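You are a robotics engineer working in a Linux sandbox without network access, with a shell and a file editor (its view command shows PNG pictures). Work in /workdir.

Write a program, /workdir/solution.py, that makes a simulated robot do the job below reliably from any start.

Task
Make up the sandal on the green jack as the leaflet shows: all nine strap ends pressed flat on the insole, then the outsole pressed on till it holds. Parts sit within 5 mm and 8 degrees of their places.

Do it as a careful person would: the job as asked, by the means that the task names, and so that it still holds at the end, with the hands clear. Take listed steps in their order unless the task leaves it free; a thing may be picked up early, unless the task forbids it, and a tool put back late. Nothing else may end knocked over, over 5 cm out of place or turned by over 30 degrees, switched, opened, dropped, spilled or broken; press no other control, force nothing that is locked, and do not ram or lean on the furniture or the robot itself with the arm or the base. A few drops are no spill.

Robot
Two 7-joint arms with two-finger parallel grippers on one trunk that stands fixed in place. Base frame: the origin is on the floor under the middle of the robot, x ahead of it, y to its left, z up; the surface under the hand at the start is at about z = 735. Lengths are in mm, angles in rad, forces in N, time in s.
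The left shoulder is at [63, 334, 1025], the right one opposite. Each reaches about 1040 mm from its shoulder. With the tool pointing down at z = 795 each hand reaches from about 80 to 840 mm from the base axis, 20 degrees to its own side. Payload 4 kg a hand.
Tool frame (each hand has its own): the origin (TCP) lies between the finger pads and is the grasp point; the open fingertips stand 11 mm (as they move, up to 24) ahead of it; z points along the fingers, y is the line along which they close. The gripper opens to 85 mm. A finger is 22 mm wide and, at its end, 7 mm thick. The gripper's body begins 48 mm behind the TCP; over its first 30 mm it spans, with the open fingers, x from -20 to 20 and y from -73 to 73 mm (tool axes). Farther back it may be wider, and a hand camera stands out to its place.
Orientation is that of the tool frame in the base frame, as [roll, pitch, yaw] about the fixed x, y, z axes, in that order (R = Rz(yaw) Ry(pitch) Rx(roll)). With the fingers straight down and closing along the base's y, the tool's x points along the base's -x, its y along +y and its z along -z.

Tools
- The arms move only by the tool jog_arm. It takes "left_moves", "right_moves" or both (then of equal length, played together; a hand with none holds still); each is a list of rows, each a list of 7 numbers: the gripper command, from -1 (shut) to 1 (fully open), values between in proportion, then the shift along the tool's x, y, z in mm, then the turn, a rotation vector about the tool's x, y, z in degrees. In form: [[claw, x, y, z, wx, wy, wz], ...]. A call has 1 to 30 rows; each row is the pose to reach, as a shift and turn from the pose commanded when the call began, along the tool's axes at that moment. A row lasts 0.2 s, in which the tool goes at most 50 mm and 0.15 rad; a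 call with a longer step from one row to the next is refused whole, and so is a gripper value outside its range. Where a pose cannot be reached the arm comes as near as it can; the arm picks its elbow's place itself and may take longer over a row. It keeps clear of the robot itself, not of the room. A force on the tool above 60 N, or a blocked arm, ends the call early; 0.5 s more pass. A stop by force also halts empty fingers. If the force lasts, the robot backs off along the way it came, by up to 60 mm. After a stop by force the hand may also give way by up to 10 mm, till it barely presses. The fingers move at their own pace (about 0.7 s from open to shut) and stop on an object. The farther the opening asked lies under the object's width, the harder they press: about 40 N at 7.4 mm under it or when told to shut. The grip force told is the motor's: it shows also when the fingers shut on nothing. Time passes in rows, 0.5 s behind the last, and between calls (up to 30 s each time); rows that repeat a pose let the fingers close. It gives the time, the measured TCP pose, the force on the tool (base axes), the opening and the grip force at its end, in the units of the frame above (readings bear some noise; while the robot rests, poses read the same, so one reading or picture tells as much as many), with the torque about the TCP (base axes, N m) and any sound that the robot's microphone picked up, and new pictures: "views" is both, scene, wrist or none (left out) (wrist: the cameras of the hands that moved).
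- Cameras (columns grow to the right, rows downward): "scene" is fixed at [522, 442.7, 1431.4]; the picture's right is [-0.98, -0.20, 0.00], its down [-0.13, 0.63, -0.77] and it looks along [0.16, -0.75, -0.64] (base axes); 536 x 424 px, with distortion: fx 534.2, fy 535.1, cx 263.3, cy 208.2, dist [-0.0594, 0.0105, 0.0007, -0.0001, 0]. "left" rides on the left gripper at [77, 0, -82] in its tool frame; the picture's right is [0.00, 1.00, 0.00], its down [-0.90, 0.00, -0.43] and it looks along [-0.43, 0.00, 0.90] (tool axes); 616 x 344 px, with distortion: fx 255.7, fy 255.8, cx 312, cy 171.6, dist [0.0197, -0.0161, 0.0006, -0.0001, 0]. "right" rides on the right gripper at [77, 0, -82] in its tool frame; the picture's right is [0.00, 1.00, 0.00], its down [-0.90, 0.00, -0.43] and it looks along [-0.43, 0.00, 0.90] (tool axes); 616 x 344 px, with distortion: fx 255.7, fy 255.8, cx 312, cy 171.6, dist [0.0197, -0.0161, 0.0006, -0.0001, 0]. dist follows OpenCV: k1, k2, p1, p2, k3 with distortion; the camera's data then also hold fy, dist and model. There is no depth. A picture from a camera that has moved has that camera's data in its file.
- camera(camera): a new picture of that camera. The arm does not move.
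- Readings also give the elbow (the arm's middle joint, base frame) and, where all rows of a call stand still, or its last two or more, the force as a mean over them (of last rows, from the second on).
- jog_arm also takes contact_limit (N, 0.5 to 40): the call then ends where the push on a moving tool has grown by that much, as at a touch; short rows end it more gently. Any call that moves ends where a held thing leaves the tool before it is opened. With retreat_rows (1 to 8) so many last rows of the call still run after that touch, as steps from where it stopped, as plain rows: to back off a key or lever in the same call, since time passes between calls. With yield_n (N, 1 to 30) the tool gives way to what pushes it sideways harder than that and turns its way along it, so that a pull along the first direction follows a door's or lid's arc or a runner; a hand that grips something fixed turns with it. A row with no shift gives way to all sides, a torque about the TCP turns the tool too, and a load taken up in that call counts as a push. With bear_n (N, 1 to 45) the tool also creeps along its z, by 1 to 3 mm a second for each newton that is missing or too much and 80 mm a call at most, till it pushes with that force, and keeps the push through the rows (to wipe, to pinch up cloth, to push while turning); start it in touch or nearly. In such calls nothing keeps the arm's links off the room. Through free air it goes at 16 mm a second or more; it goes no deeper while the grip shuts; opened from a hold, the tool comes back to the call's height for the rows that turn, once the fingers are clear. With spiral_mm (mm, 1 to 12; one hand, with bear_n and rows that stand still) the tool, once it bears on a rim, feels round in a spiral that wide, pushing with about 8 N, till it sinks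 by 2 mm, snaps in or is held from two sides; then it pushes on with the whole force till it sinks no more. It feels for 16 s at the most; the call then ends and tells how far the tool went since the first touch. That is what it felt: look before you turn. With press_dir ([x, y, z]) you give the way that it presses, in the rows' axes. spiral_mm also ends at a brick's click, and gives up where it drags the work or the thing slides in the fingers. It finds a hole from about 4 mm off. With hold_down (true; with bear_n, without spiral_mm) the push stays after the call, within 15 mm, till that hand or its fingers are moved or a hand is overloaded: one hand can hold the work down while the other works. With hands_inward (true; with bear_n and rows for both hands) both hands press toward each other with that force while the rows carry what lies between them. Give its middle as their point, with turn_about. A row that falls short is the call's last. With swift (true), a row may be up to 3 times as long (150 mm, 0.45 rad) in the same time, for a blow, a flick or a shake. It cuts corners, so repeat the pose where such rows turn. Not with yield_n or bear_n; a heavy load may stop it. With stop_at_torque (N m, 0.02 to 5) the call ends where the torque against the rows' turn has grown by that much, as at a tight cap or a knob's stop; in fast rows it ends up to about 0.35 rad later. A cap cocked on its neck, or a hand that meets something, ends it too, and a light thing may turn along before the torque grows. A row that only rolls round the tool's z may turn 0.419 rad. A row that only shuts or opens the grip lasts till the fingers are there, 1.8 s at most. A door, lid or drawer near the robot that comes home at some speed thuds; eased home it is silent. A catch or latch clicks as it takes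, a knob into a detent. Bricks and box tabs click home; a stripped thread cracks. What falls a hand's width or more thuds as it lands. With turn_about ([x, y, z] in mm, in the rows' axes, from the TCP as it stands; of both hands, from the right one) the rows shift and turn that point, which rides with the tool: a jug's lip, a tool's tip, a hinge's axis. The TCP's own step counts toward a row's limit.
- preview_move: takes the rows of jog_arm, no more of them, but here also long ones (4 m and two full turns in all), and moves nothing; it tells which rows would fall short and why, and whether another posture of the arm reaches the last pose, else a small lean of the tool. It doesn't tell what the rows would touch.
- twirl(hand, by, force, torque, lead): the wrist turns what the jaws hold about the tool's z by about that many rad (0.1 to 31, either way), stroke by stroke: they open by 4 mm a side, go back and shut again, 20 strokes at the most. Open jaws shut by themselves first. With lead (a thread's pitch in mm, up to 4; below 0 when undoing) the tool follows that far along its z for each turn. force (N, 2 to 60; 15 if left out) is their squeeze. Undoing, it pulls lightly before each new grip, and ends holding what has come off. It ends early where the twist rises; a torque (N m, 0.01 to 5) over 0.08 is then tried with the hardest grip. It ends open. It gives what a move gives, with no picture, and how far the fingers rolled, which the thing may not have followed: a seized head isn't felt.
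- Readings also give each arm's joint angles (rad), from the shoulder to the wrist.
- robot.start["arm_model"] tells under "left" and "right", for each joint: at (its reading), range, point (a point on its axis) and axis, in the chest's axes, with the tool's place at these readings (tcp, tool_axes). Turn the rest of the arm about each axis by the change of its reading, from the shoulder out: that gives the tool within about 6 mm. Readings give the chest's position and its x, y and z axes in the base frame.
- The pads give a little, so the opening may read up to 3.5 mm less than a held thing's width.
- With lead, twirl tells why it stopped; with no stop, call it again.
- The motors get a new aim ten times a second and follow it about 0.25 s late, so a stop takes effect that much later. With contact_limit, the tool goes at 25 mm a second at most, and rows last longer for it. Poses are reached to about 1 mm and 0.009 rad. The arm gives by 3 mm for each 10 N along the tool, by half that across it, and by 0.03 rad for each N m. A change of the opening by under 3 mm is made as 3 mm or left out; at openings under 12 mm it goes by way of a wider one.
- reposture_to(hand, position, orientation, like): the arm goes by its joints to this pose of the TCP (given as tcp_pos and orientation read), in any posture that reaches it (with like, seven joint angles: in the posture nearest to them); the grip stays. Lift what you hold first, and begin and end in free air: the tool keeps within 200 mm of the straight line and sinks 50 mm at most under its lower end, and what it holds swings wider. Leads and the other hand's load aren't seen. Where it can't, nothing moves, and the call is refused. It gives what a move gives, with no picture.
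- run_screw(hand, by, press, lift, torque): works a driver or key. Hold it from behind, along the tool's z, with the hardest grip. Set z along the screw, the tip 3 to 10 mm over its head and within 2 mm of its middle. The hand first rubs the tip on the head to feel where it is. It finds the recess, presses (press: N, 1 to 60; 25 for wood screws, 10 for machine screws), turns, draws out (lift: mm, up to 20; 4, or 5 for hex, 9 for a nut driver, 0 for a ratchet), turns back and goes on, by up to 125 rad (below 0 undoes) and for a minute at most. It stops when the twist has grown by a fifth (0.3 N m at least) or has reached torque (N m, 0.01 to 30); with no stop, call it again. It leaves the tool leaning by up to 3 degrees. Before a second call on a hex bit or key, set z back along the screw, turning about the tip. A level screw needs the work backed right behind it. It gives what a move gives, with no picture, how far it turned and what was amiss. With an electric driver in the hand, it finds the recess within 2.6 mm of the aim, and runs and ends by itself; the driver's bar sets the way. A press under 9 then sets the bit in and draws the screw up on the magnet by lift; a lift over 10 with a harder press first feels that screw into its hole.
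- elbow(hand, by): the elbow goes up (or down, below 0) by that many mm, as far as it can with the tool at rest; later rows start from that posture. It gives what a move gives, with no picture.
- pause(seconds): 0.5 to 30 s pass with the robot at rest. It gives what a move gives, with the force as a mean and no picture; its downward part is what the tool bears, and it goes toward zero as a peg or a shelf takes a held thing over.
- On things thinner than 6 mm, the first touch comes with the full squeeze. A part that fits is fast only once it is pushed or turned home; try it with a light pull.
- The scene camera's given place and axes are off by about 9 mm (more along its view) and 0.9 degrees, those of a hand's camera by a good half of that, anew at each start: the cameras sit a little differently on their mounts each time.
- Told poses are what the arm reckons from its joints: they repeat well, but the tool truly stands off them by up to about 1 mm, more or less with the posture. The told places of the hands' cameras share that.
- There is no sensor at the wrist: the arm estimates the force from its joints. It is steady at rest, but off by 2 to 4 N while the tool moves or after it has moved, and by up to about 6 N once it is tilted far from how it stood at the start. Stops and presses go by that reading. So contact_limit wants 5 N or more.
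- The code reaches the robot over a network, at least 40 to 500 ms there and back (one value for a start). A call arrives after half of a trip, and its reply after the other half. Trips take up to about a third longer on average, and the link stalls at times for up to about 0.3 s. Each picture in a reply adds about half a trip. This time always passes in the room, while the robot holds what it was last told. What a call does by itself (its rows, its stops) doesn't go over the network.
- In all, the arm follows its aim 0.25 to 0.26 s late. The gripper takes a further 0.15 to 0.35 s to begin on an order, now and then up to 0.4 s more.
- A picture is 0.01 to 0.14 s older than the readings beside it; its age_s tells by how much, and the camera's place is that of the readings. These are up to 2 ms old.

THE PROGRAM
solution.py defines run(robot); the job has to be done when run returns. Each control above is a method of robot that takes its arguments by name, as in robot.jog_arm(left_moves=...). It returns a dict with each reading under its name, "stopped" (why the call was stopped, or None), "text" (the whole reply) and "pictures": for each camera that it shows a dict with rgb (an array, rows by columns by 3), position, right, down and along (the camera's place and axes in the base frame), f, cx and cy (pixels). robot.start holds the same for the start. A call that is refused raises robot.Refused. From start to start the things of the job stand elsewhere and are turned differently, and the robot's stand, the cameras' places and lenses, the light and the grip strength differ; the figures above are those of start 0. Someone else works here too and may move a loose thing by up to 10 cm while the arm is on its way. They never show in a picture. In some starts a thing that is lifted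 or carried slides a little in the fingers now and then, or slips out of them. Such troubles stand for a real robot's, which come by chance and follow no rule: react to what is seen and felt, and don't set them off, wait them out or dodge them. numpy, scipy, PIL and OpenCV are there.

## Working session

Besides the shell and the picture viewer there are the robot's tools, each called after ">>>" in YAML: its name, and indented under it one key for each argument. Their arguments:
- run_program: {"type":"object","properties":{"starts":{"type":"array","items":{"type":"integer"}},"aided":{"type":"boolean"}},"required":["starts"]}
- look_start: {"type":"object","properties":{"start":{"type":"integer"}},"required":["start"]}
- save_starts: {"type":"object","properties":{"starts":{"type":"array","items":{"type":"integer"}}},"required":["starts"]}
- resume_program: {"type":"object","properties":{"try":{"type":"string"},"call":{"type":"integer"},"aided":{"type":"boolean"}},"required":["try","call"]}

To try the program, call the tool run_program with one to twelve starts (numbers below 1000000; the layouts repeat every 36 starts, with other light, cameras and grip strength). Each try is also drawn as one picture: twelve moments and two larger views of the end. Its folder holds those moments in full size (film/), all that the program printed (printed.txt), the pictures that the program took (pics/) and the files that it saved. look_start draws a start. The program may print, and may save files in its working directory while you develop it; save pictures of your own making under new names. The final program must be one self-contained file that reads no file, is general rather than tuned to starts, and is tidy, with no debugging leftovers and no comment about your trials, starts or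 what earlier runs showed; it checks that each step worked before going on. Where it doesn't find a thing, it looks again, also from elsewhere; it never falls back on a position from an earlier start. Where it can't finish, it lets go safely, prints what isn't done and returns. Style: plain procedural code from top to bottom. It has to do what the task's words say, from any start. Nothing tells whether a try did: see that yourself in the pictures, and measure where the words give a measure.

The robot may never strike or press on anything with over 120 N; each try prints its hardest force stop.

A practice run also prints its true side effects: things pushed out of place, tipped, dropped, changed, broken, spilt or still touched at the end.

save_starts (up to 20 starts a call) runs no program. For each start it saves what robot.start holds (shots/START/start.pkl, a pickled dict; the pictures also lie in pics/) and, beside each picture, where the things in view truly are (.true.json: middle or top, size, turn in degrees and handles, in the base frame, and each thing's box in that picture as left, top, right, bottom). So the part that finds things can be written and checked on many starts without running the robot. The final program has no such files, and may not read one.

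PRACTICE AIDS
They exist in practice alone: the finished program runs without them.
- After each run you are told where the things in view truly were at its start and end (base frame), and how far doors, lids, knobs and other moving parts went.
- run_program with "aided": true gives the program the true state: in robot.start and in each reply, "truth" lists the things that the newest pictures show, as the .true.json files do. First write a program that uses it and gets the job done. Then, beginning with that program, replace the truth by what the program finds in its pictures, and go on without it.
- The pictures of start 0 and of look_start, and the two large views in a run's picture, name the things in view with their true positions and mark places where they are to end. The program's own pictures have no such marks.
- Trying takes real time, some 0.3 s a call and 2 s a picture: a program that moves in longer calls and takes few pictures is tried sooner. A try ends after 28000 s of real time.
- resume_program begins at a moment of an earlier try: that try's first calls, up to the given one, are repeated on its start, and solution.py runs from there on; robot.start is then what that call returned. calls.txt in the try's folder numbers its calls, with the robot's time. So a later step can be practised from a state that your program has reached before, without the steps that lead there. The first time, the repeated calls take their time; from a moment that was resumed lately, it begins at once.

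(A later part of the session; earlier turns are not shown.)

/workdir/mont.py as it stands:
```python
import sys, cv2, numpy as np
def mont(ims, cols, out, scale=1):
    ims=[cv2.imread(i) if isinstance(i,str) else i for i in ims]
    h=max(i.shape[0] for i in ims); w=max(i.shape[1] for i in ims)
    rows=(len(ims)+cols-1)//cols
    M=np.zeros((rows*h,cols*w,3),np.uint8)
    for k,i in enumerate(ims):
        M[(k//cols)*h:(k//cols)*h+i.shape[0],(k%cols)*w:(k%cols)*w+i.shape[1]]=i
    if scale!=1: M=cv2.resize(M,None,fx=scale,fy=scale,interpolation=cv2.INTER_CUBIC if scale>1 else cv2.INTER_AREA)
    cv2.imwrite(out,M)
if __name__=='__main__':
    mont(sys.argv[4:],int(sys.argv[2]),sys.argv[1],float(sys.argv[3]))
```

View /workdir/v/a.png

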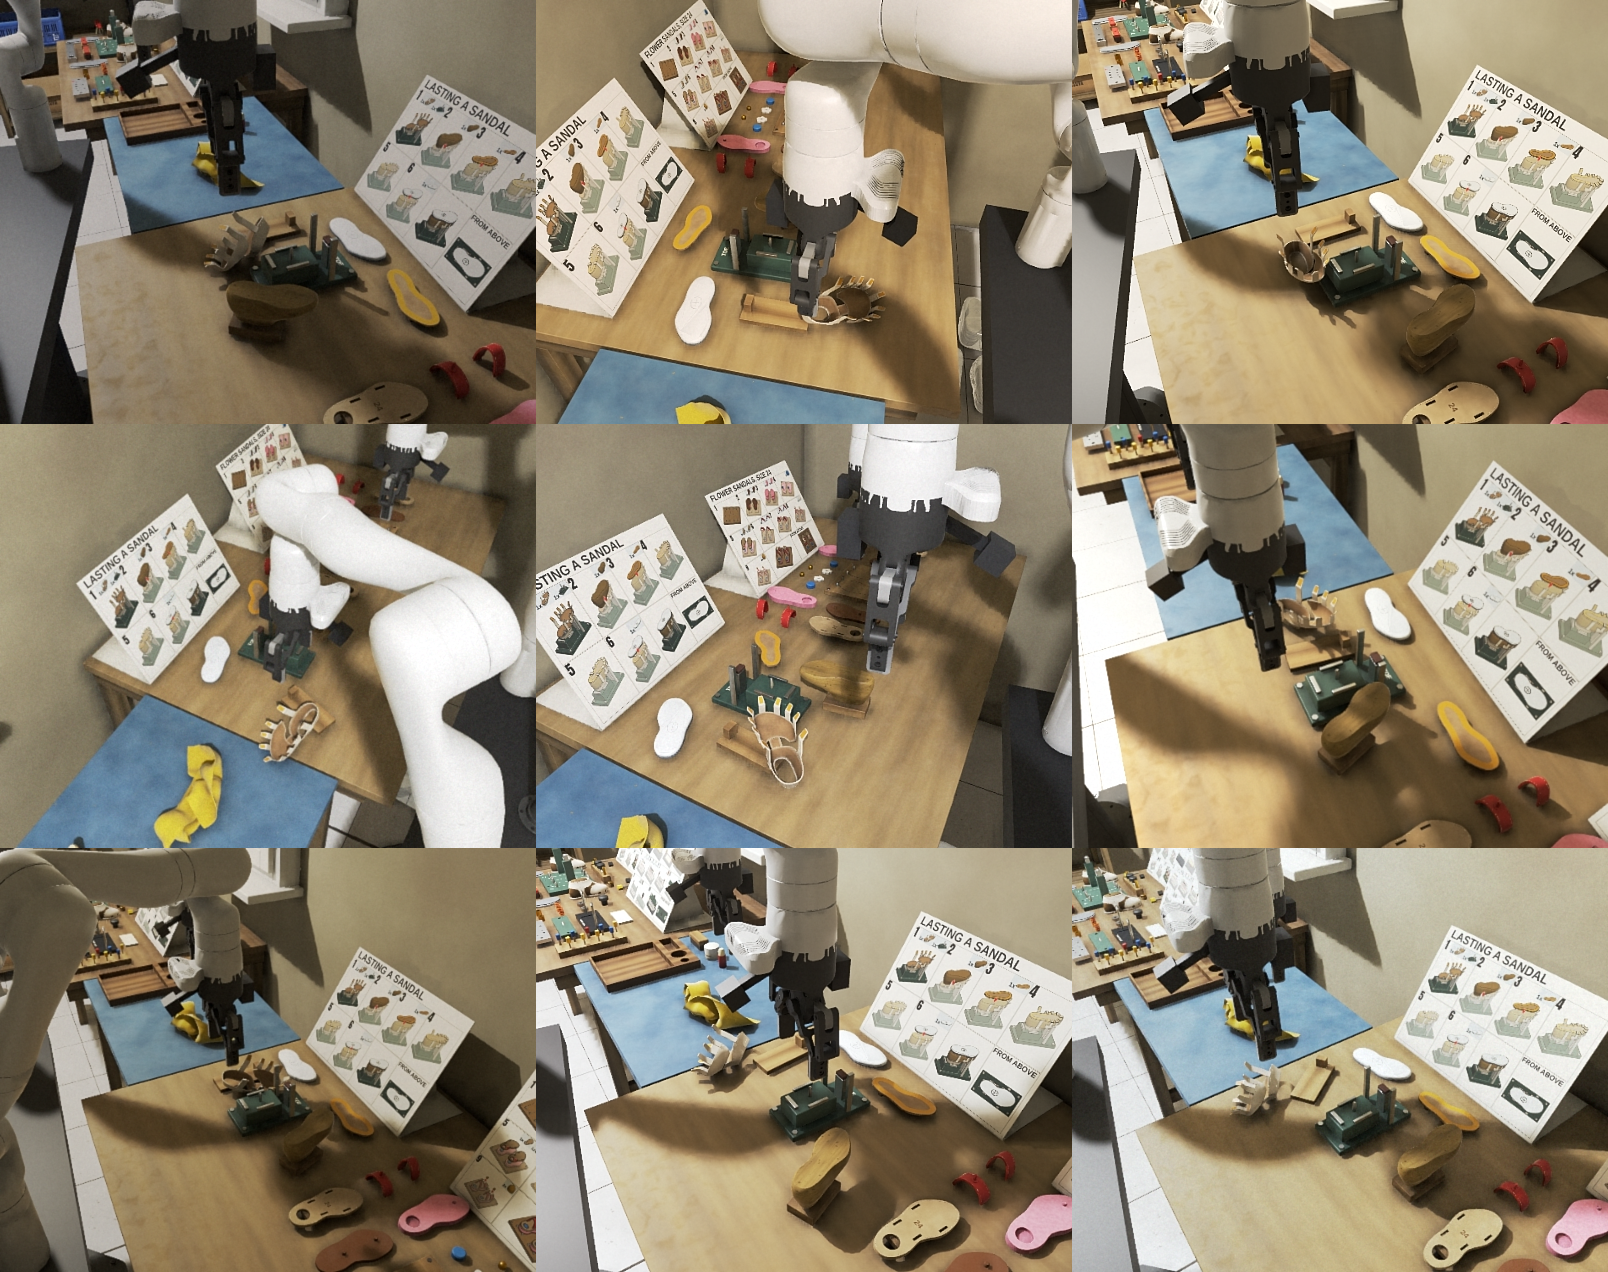

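```bash
cd /workdir; cat > lib0.py <<'E'
import numpy as np, pickle, time
from scipy.spatial.transform import Rotation as Rot
S={}
def setup(robot):
    S['robot']=robot; S['last']=robot.start; S['shots']=[]
    for h in ('left','right'):
        S[h]=dict(grip=1.0); sync(h)
def pose(h):
    r=S['last']
    return np.array(r[h+'_tcp_pos'],float), Rot.from_euler('xyz',r[h+'_orientation']).as_matrix()
def sync(h):
    S[h]['p'],S[h]['R']=pose(h)
def rows_to(h,p,R,grip,step=45.,ang=0.14):
    p0,R0=S[h]['p'],S[h]['R']
    d=R0.T@(p-p0); w=Rot.from_matrix(R0.T@R).as_rotvec()
    n=max(1,int(np.ceil(max(np.linalg.norm(d)/step,np.linalg.norm(w)/ang))))
    return d,w,n
def go(h,p=None,R=None,grip=None,step=45.,ang=0.14,views='none',hold=0,**kw):
    p=S[h]['p'] if p is None else np.array(p,float)
    R=S[h]['R'] if R is None else R
    if grip is not None: S[h]['grip']=grip
    while True:
        d,w,n=rows_to(h,p,R,grip,step,ang)
        m=min(n,30-hold)
        rows=[[S[h]['grip'],*(d*k/n),*np.degrees(w*k/n)] for k in range(1,m+1)]
        if m==n: rows+= [rows[-1]]*hold
        rows=[[float(x) for x in r] for r in rows]
        a={h+'_moves':rows}
        if m==n and views!='none': a['views']=views
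        r=S['robot'].jog_arm(**a,**kw); S['last']=r
        S[h]['p']=S[h]['p']+S[h]['R']@(d*m/n); S[h]['R']=S[h]['R']@Rot.from_rotvec(w*m/n).as_matrix()
        pm,Rm=pose(h)
        err=np.linalg.norm(pm-S[h]['p']); ae=np.degrees(Rot.from_matrix(Rm.T@S[h]['R']).magnitude())
        if r['stopped'] or err>4 or ae>2:
            print('STOP',h,r['stopped'],round(err,1),round(ae,1),r['text'][:300].replace('\n',' | ')); sync(h); return r
        if m==n: return r
def down(yaw):
    return Rot.from_euler('z',yaw,degrees=True).as_matrix()@np.diag([-1.,1,-1])
CAMP=np.array([77.,0,-82]); CAMR=np.array([[0,1,0],[-0.902,0,-0.431],[-0.431,0,0.902]]).T
def campose(target,dist,az,tilt,up=0):
    """camera looks at target; heading az, tilt from straight down; target appears up degrees above the centre"""
    a,t=np.radians(az),np.radians(tilt)
    hd=np.array([np.cos(a),np.sin(a),0]); z=np.array([0,0,1.])
    los=hd*np.sin(t)-z*np.cos(t)
    t2=t+np.radians(up)
    along=hd*np.sin(t2)-z*np.cos(t2); right=np.array([-np.sin(a),np.cos(a),0]); dn=np.cross(along,right)
    Rc=np.c_[right,dn,along]; R=Rc@np.linalg.inv(CAMR); R=Rot.from_matrix(R).as_matrix()
    return np.array(target)-los*dist-R@CAMP,R
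def snap(h,tag=''):
    r=S['robot'].camera(camera=h)
    p=dict(r['pictures'][h]); p['tag']=tag; p['truth']=r.get('truth'); p['hand']=h
    if h!='scene': p['tcp']=pose(h)
    S['shots'].append(p); return p
def dump(): pickle.dump(S['shots'],open('shots.pkl','wb'))
E
cat > e1.py <<'E'
def run(robot):
    setup(robot)
    print(robot.start.keys()); print(robot.start.get('truth'))
    go('left',[400,300,1050])
    h='right'
    go(h,[500,-250,1050])
    for p,R in [campose([900,-250,880],400,-5,55),campose([900,-250,880],300,-5,55),campose([900,-170,900],220,-5,60),campose([900,-330,900],220,-5,60),campose([860,-170,820],220,-5,55),campose([860,-330,820],220,-5,55)]:
        print(p); r=go(h,p,R); snap(h)
    print(r['text'])
    go(h,[600,-200,1000],down(0))
    J=np.array([640,-200,780.])
    for az,t,d in [(0,0,260),(0,25,220),(0,50,220),(45,45,220),(90,45,220),(90,0,220),(0,30,260),(-60,45,220)]:
        p,R=campose(J,d,az,t,up=8); print(p); go(h,p,R); snap(h)
    snap('scene')
    dump()
E
cat lib0.py e1.py > solution.py
```

```text
(no output)
```

>>> run_program:
  starts: [0]
  aided: true

```text
start 0: the program ran to its end; ended at 39 s after 32 calls; force stops 0; side effects: none; picture: runs/004_start0/film.png
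truly, at the start (base frame, mm): moulded upper middle [567.0, -36.0, 769.0], turned -157.0 degrees; drilled last middle [536.0, -341.0, 786.0], turned -38.0 degrees; cemented insole middle [759.0, -328.0, 749.0], turned -123.0 degrees; filled outsole middle [824.0, -131.0, 742.0], turned 102.0 degrees; fifth strap end middle [503.0, -45.0, 810.0], turned to 125.0 degrees (shut 0.0, open 125.0); sixth strap end middle [517.0, -24.0, 810.0], turned to 125.0 degrees (shut 0.0, open 125.0); seventh strap end middle [538.0, -10.0, 810.0], turned to 125.0 degrees (shut 0.0, open 125.0); fourth strap end middle [500.0, -75.0, 810.0], turned to 125.0 degrees (shut 0.0, open 125.0); third strap end middle [527.0, -90.0, 810.0], turned to 125.0 degrees (shut 0.0, open 125.0); eighth strap end middle [580.0, 2.0, 811.0], turned to 125.0 degrees (shut 0.0, open 125.0); second strap end middle [551.0, -84.0, 810.0], turned to 125.0 degrees (shut 0.0, open 125.0); first strap end middle [573.0, -75.0, 810.0], turned to 125.0 degrees (shut 0.0, open 125.0); left footbed middle [593.0, -507.0, 750.0], turned -6.0 degrees; rib rest middle [593.0, -507.0, 741.0], turned -6.0 degrees; peg block middle [517.0, -327.0, 753.0], turned -38.0 degrees; ninth strap end middle [604.0, -57.0, 811.0], turned to 125.0 degrees (shut 0.0, open 125.0)
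truly, at the end (base frame, mm): moulded upper middle [567.0, -36.0, 769.0], turned -157.0 degrees; drilled last middle [536.0, -341.0, 786.0], turned -38.0 degrees; cemented insole middle [759.0, -328.0, 749.0], turned -123.0 degrees; filled outsole middle [824.0, -131.0, 742.0], turned 102.0 degrees; first strap end middle [573.0, -75.0, 810.0], turned to 125.0 degrees (shut 0.0, open 125.0); second strap end middle [551.0, -84.0, 810.0], turned to 125.0 degrees (shut 0.0, open 125.0); third strap end middle [527.0, -90.0, 810.0], turned to 125.0 degrees (shut 0.0, open 125.0); ninth strap end middle [604.0, -57.0, 811.0], turned to 125.0 degrees (shut 0.0, open 125.0); fourth strap end middle [500.0, -75.0, 810.0], turned to 125.0 degrees (shut 0.0, open 125.0); toe rest middle [583.0, -103.0, 753.0], turned -16.0 degrees; fifth strap end middle [503.0, -45.0, 810.0], turned to 125.0 degrees (shut 0.0, open 125.0); sixth strap end middle [517.0, -24.0, 810.0], turned to 125.0 degrees (shut 0.0, open 125.0); seventh strap end middle [538.0, -10.0, 810.0], turned to 125.0 degrees (shut 0.0, open 125.0); eighth strap end middle [580.0, 2.0, 811.0], turned to 125.0 degrees (shut 0.0, open 125.0); peg block middle [517.0, -327.0, 753.0], turned -38.0 degrees; rib rest middle [759.0, -327.0, 741.0], turned -123.0 degrees
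truly, parts that move: fifth strap end turns from 0 (shut) to 125 (open) degrees: 125 at the start, 125 to 125 on the way, 125 at the end; sixth strap end turns from 0 (shut) to 125 (open) degrees: 125 at the start, 125 to 125 on the way, 125 at the end; seventh strap end turns from 0 (shut) to 125 (open) degrees: 125 at the start, 125 to 125 on the way, 125 at the end; fourth strap end turns from 0 (shut) to 125 (open) degrees: 125 at the start, 125 to 125 on the way, 125 at the end; third strap end turns from 0 (shut) to 125 (open) degrees: 125 at the start, 125 to 125 on the way, 125 at the end; eighth strap end turns from 0 (shut) to 125 (open) degrees: 125 at the start, 125 to 125 on the way, 125 at the end; second strap end turns from 0 (shut) to 125 (open) degrees: 125 at the start, 125 to 125 on the way, 125 at the end; first strap end turns from 0 (shut) to 125 (open) degrees: 125 at the start, 125 to 125 on the way, 125 at the end
tre': [593.0, -507.0, 741.0], 'size': [85.0, 36.0, 12.0], 'yaw': -6.0, 'tilt': 0, 'foot_top_z': [735.0, 747.0]}, {'name': 'peg block', 'centre': [517.0, -327.0, 753.0], 'size': [85.0, 50.0, 36.0], 'yaw': -38.0, 'tilt': 0, 'foot_top_z': [735.0, 771.0]}, {'name': 'ninth strap end', 'centre': [604.0, -57.0, 811.0], 'moves': 'turns', 'axis': [0.92, 0.38, 0.0], 'pivot': [602.0, -52.0, 804.0], 'now': 125.0, 'shut_open': [0.0, 125.0]}]
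[ 680.55034073 -230.8006426  1075.90355382]
[ 762.15383308 -237.94002308 1018.54591019]
[ 819.6676502  -162.97183008  985.95872426]
[ 819.6676502  -322.97183008  985.95872426]
[ 787.43662696 -163.65152747  912.65979528]
[ 787.43662696 -323.65152747  912.65979528]
time: 17.1
left_tcp_pos: [399.6, 300.0, 1050.5]
left_orientation: [-3.14, 0.0, 3.142]
left_force: [1.2, -1.6, 0.1]
left_wrist_torque: [0.29, 0.15, -0.04]
left_finger_gap: 85.2
left_grasp_force: 0.0
left_joint angles: [0.166, 0.087, 0.091, 1.754, -0.01, 1.3, 3.068]
left_elbow: [97.9, 328.9, 1444.0]
right_tcp_pos: [787.7, -322.0, 912.9]
right_orientation: [-3.14, 0.517, 3.054]
right_force: [1.1, -0.7, 1.9]
right_wrist_torque: [0.02, 0.12, 0.12]
right_finger_gap: 85.2
right_grasp_force: 0.0
right_joint angles: [0.489, 0.93, 0.958, 1.286, -1.0, 0.822, -2.637]
right_elbow: [364.0, -177.0, 1272.1]
right joints allow a turn about the tool's z of: [0.524, -6.283]
chest position: [-0.1, 0.1, 1024.8]
chest axes: [[1.0, 0.0, 0.0], [0.0, 1.0, 0.0], [0.0, 0.0, 1.0]]
[ 688.70802856 -200.          938.60706162]
STOP right None 33.3 5.6 time: 22.3 | left_tcp_pos: [399.6, 300.0, 1050.4] | left_orientation: [-3.14, 0.0, 3.142] | left_force: [0.5, -2.8, -0.5] | left_wrist_torque: [0.42, 0.1, -0.1] | left_finger_gap: 85.2 | left_grasp_force: 0.0 | left_joint angles: [0.166, 0.087, 0.091, 1.754, -0.01, 1.3, 3.068] | left_elbow: [97.9, 328.9, 1444.0] | ri
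[ 634.01895536 -200.          908.0794059 ]
[ 580.45063678 -200.          893.55166424]
[ 605.05048347 -234.94951653  898.30963486]
[ 640.         -249.42608027  898.30963486]
[ 640.         -151.29197144  898.60706162]
[ 602.87885929 -200.          941.71175886]
[ 615.28695986 -157.19575887  898.30963486]
STOP right None 33.4 32.8 time: 38.3 | left_tcp_pos: [399.4, 300.0, 1050.7] | left_orientation: [-3.14, 0.002, 3.142] | left_force: [-0.7, -2.3, -0.2] | left_wrist_torque: [0.29, -0.05, -0.11] | left_finger_gap: 85.2 | left_grasp_force: 0.1 | left_joint angles: [0.166, 0.087, 0.091, 1.754, -0.01, 1.3, 3.068] | left_elbow: [97.0, 328.9, 1444
```

```bash
cd /workdir; ls runs/004_start0 runs/004_start0/*/; cat runs/004_start0/calls.txt | head; P=runs/004_start0/pics; python3 mont.py v/a.png 2 1.5 $(ls $P/*right.png | sed -n 2,7p);  python3 mont.py v/b.png 2 1.5 $(ls $P/*right.png | sed -n 8,15p)
```

```text
runs/004_start0:
calls.txt
film
film.png
pics
printed.txt
shots.pkl
solution.py

runs/004_start0/film/:
00_0s.png
01_7s.png
02_7s.png
03_12s.png
04_17s.png
05_22s.png
06_22s.png
07_28s.png
08_36s.png
09_39s.png
10_39s.png
11_39s.png

runs/004_start0/pics/:
000_left.json
000_left.png
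000_right.json
000_right.png
000_scene.json
000_scene.png
005_right.json
005_right.png
007_right.json
007_right.png
009_right.json
009_right.png
011_right.json
011_right.png
014_right.json
014_right.png
016_right.json
016_right.png
021_right.json
021_right.png
023_right.json
023_right.png
025_right.json
025_right.png
028_right.json
028_right.png
030_right.json
030_right.png
032_right.json
032_right.png
035_right.json
035_right.png
037_right.json
037_right.png
038_scene.json
038_scene.png
1 2.2 s jog_arm
2 4.7 s jog_arm
3 7.2 s jog_arm
4 7.4 s camera
5 8.7 s jog_arm
6 8.9 s camera
7 10.3 s jog_arm
8 10.4 s camera
9 12.0 s jog_arm
10 12.2 s camera
```

View /workdir/v/a.png

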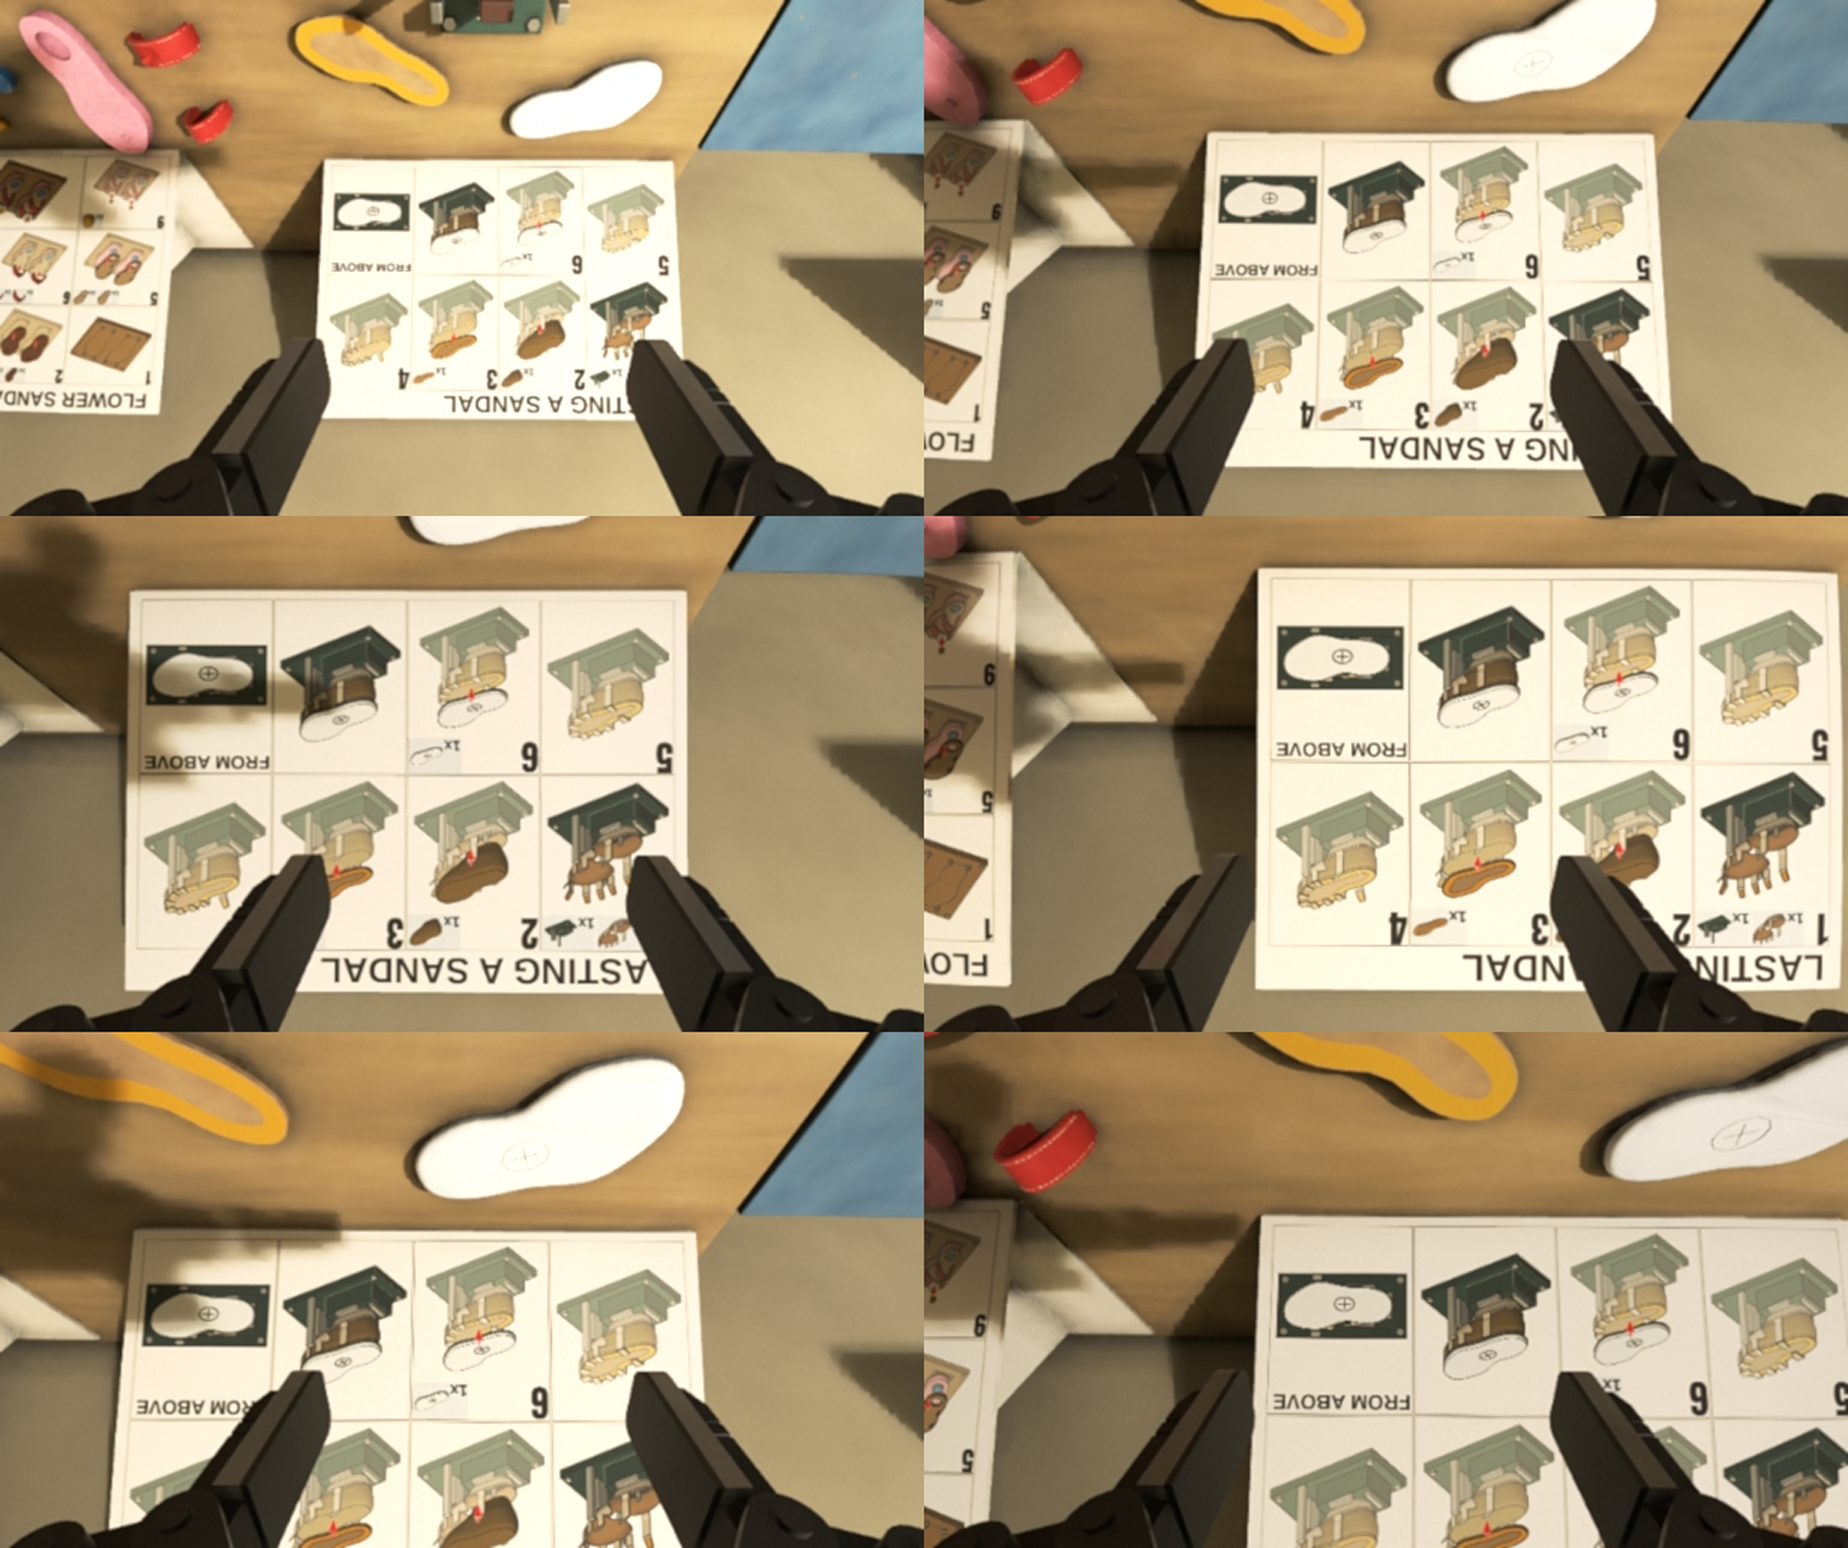

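View /workdir/v/b.png

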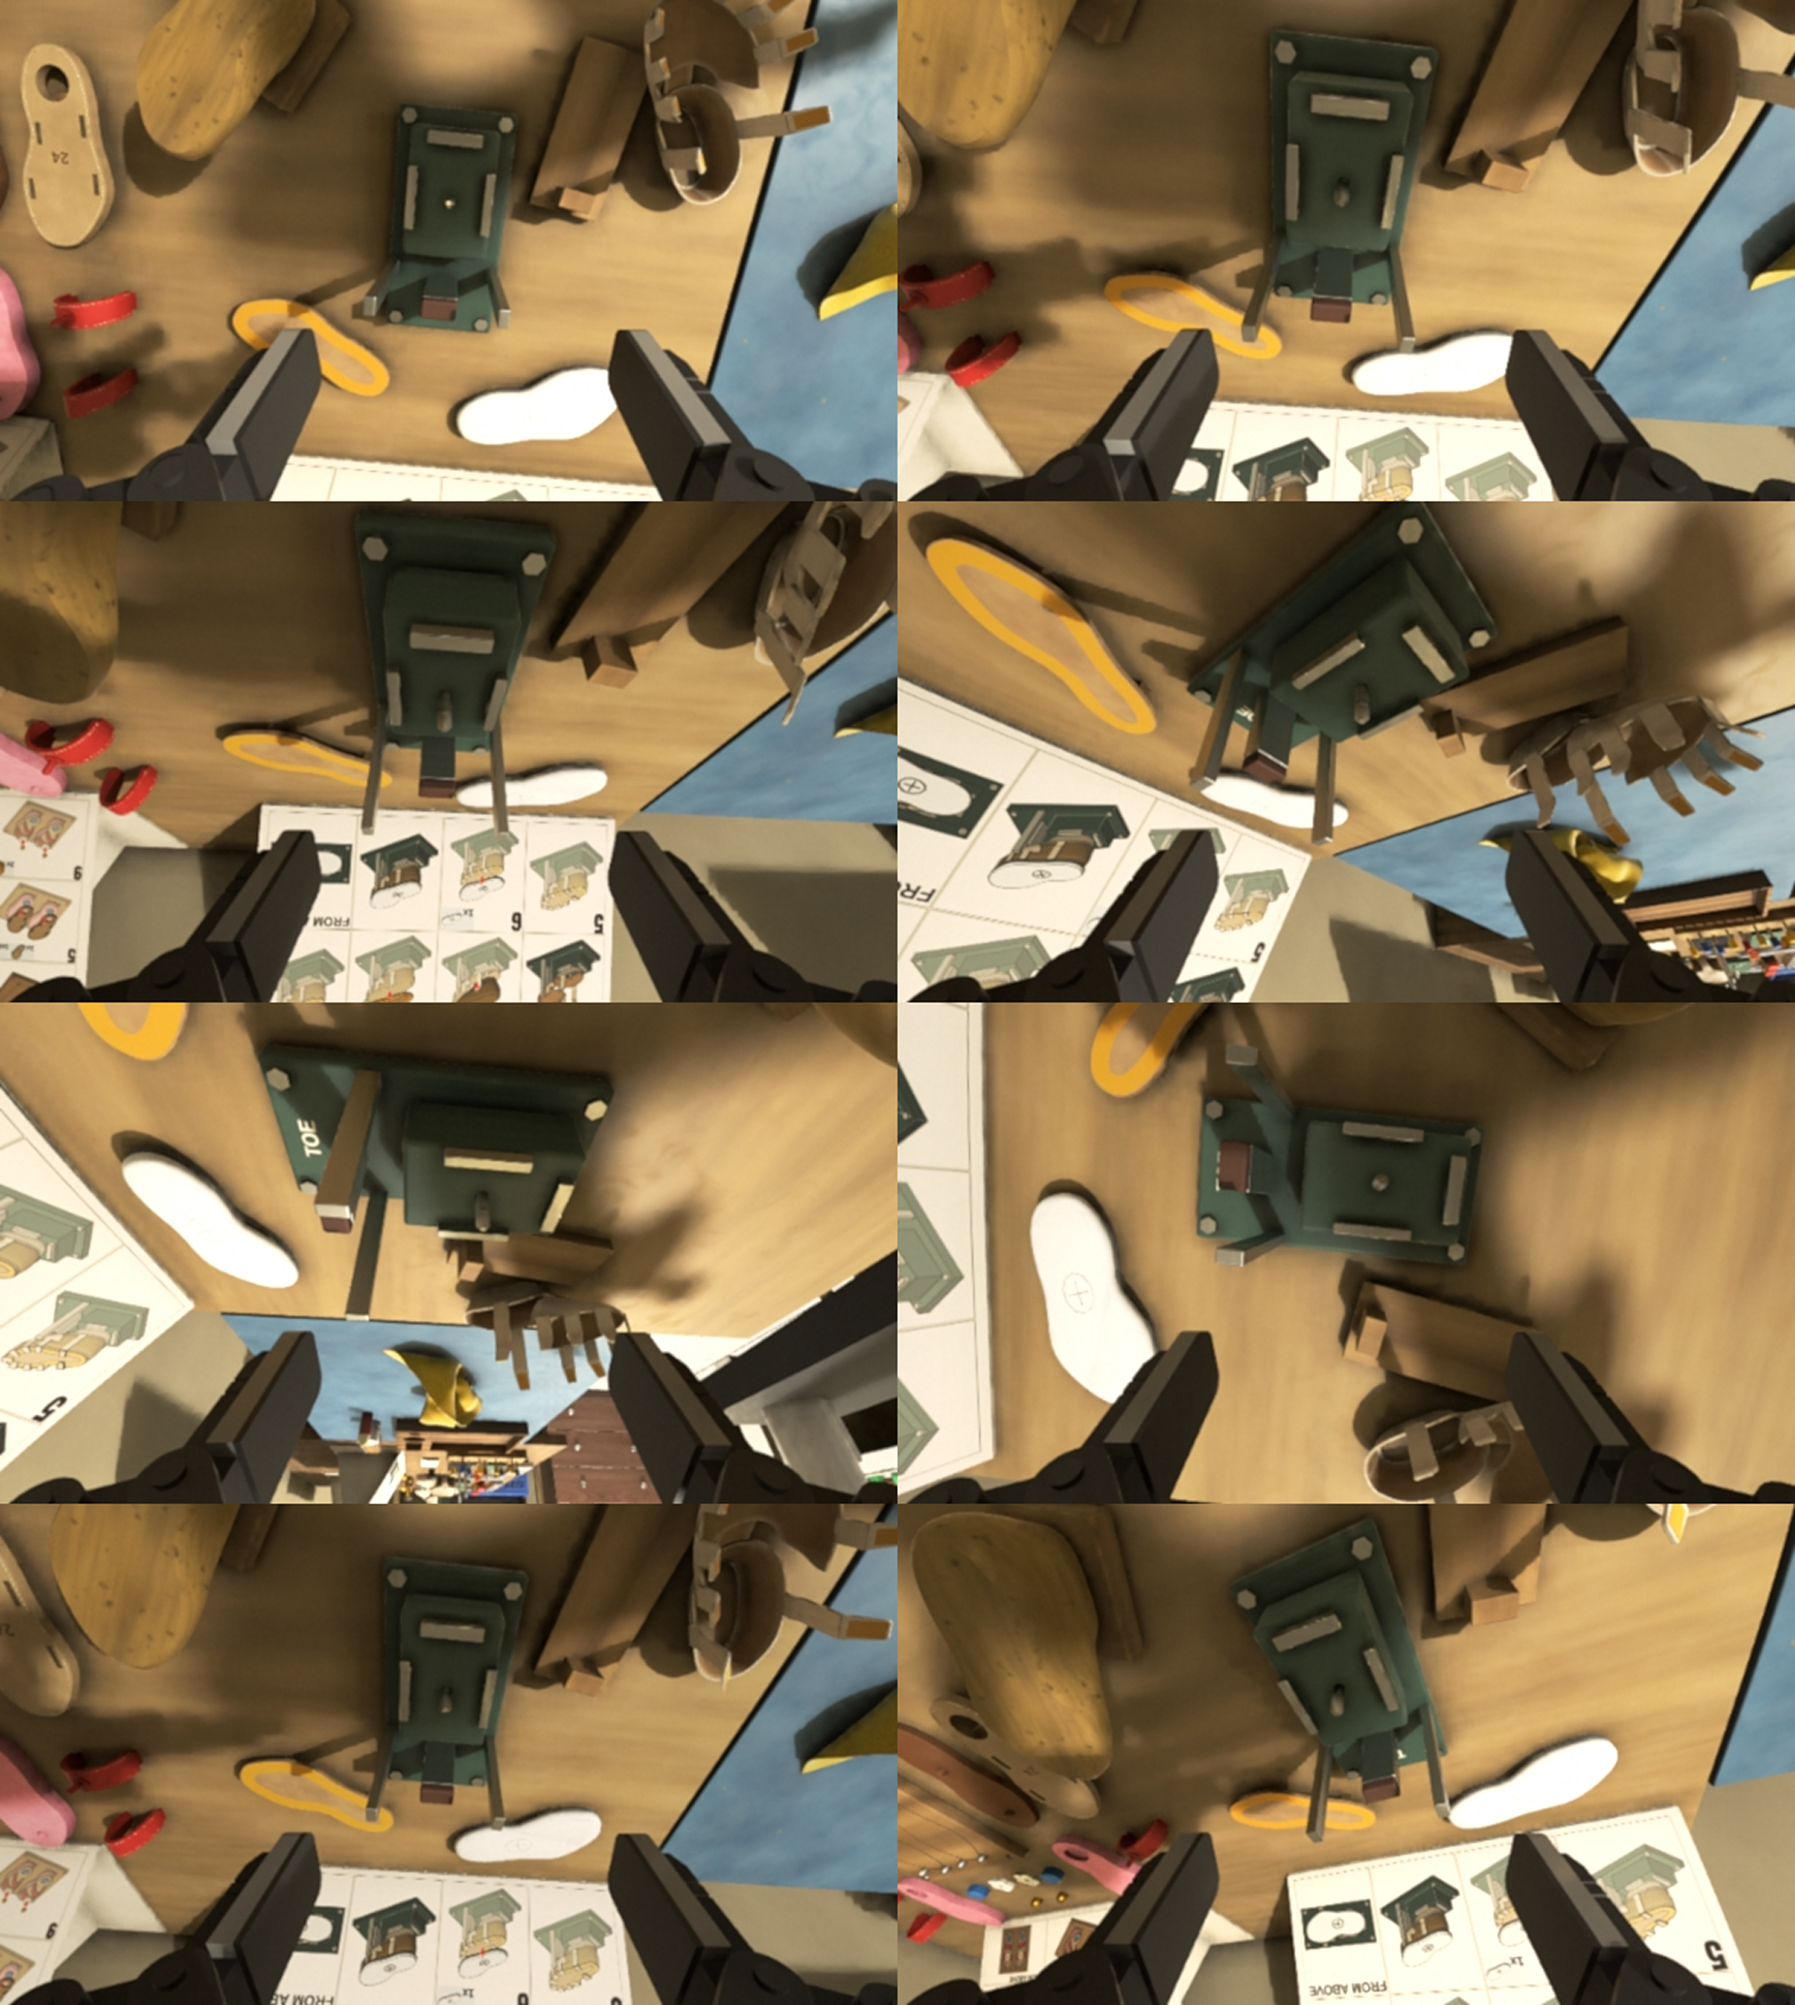

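```bash
cd /workdir; python3 -c "
import cv2
im=cv2.imread('runs/004_start0/pics/011_right.png')[30:320,220:616][::-1,::-1]
cv2.imwrite('v/a.png',cv2.resize(im,None,fx=4.5,fy=4.5,interpolation=cv2.INTER_CUBIC))"
```

```text
(no output)
```

View /workdir/v/a.png

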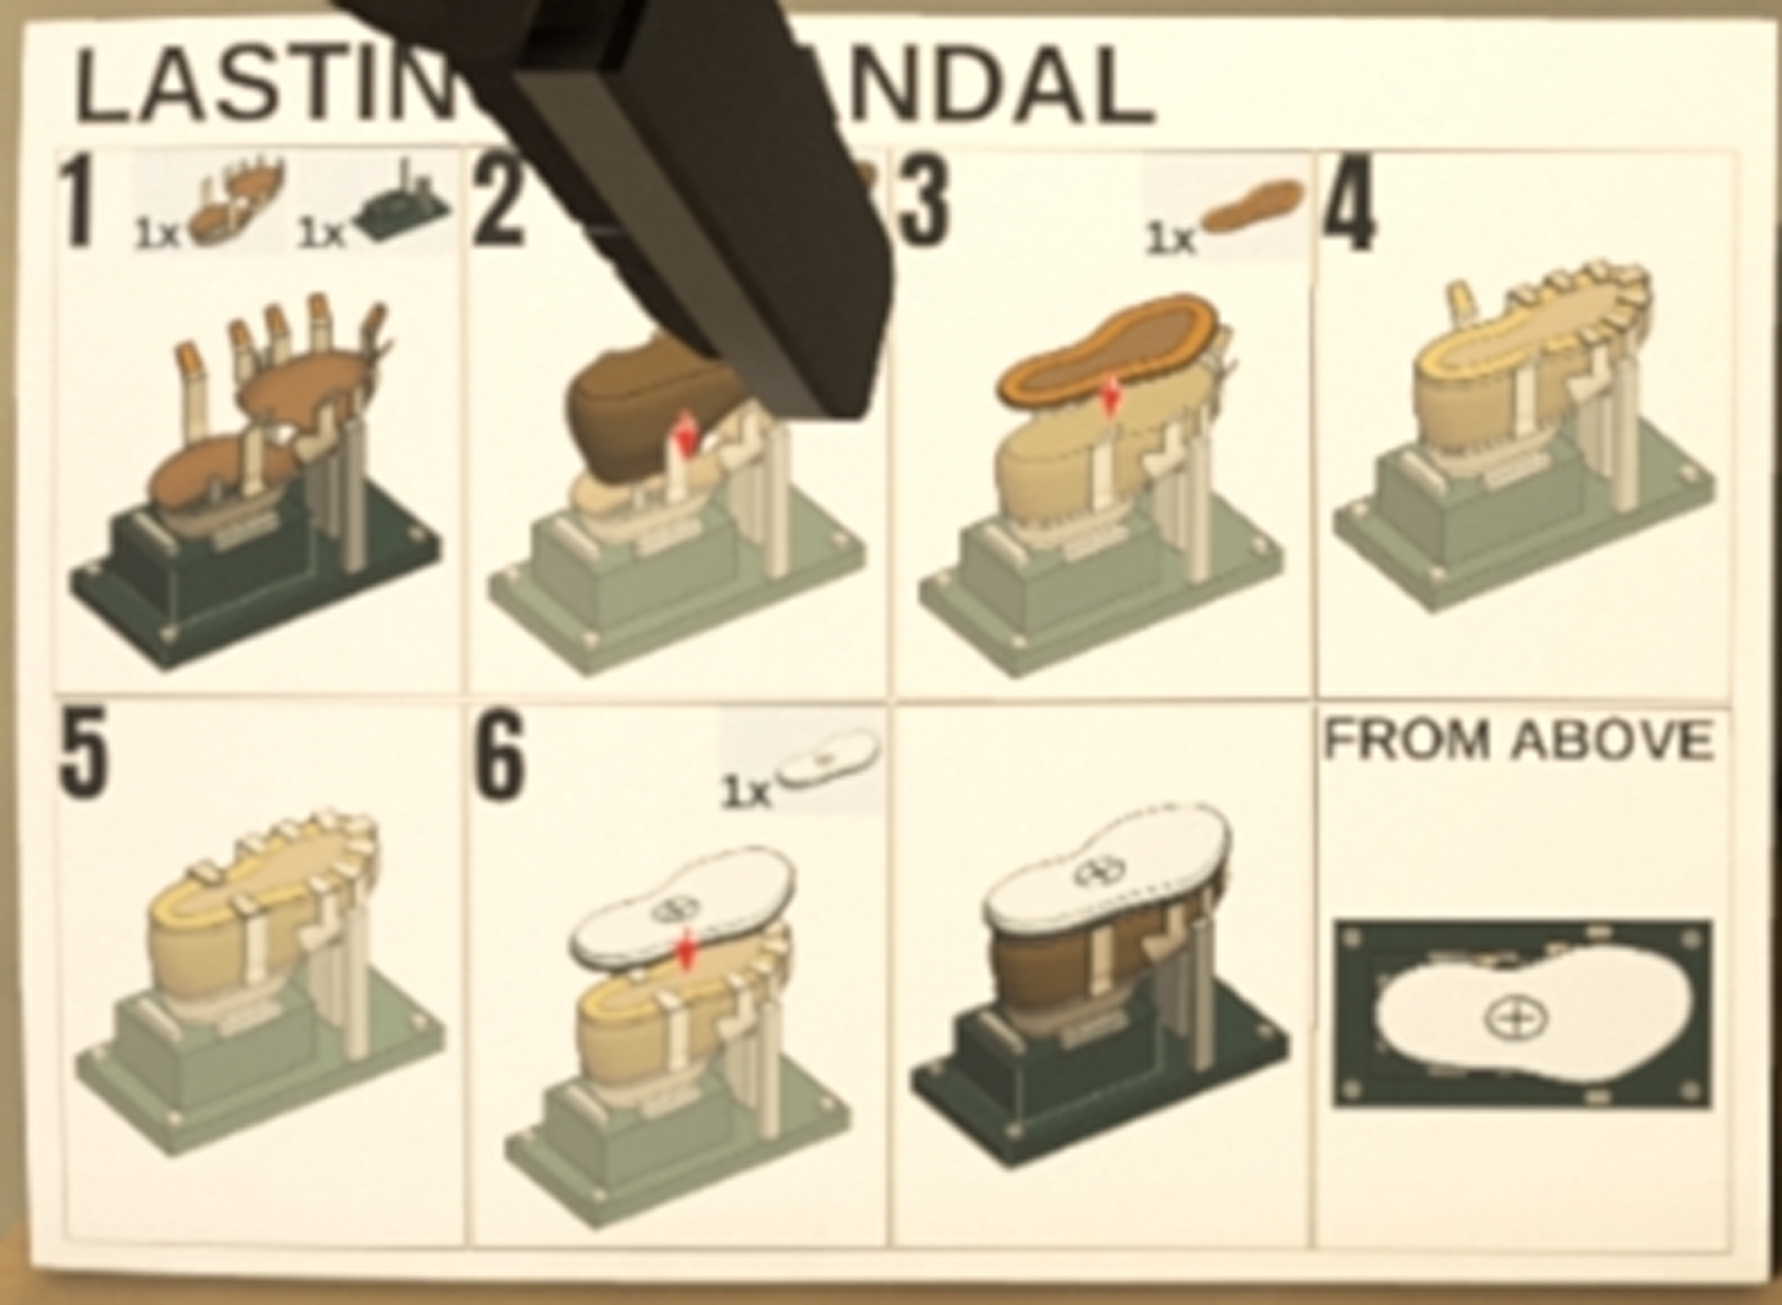

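```bash
cd /workdir; cat > e2.py <<'E'
def orbit(h,T,views,tag):
    for az,t,d,up in views:
        p,R=campose(T,d,az,t,up=up)
        if p[2]<845: print('low',p); continue
        r=go(h,p,R); s=snap(h,tag); print(tag,az,t,d,p.round(),r[h+'_joint angles'])
def run(robot):
    setup(robot)
    r=robot.preview_move(left_moves=[[1,0,0,0,0,0,90]]); print(r)
    r=robot.preview_move(left_moves=[[1,0,0,0,0,0,-90],[1,0,0,0,0,0,-180],[1,-900,0,0,0,0,-180]]); print(r)
    U=np.array([567,-36,780.])
    go('right',[400,-500,1050])
    h='left'
    for az in range(-20,320,30):
        orbit(h,U,[(az,60,190,14),(az,35,180,14)] if (az+20)%60==0 else [(az,35,180,14),(az,60,190,14)],'upper')
    for az in (290,200,110,20):
        orbit(h,U,[(az,5,190,14)],'upper')
    go(h,[700,-100,1000],down(0))
    orbit(h,np.array([900,-250,880.]),[(-5,50,350,0),(30,50,350,0),(60,30,350,0),(-25,40,350,0)],'leaf')
    go(h,[500,0,1050],down(0))
    dump()
E
cat lib0.py e2.py > solution.py
```

```text
(no output)
```

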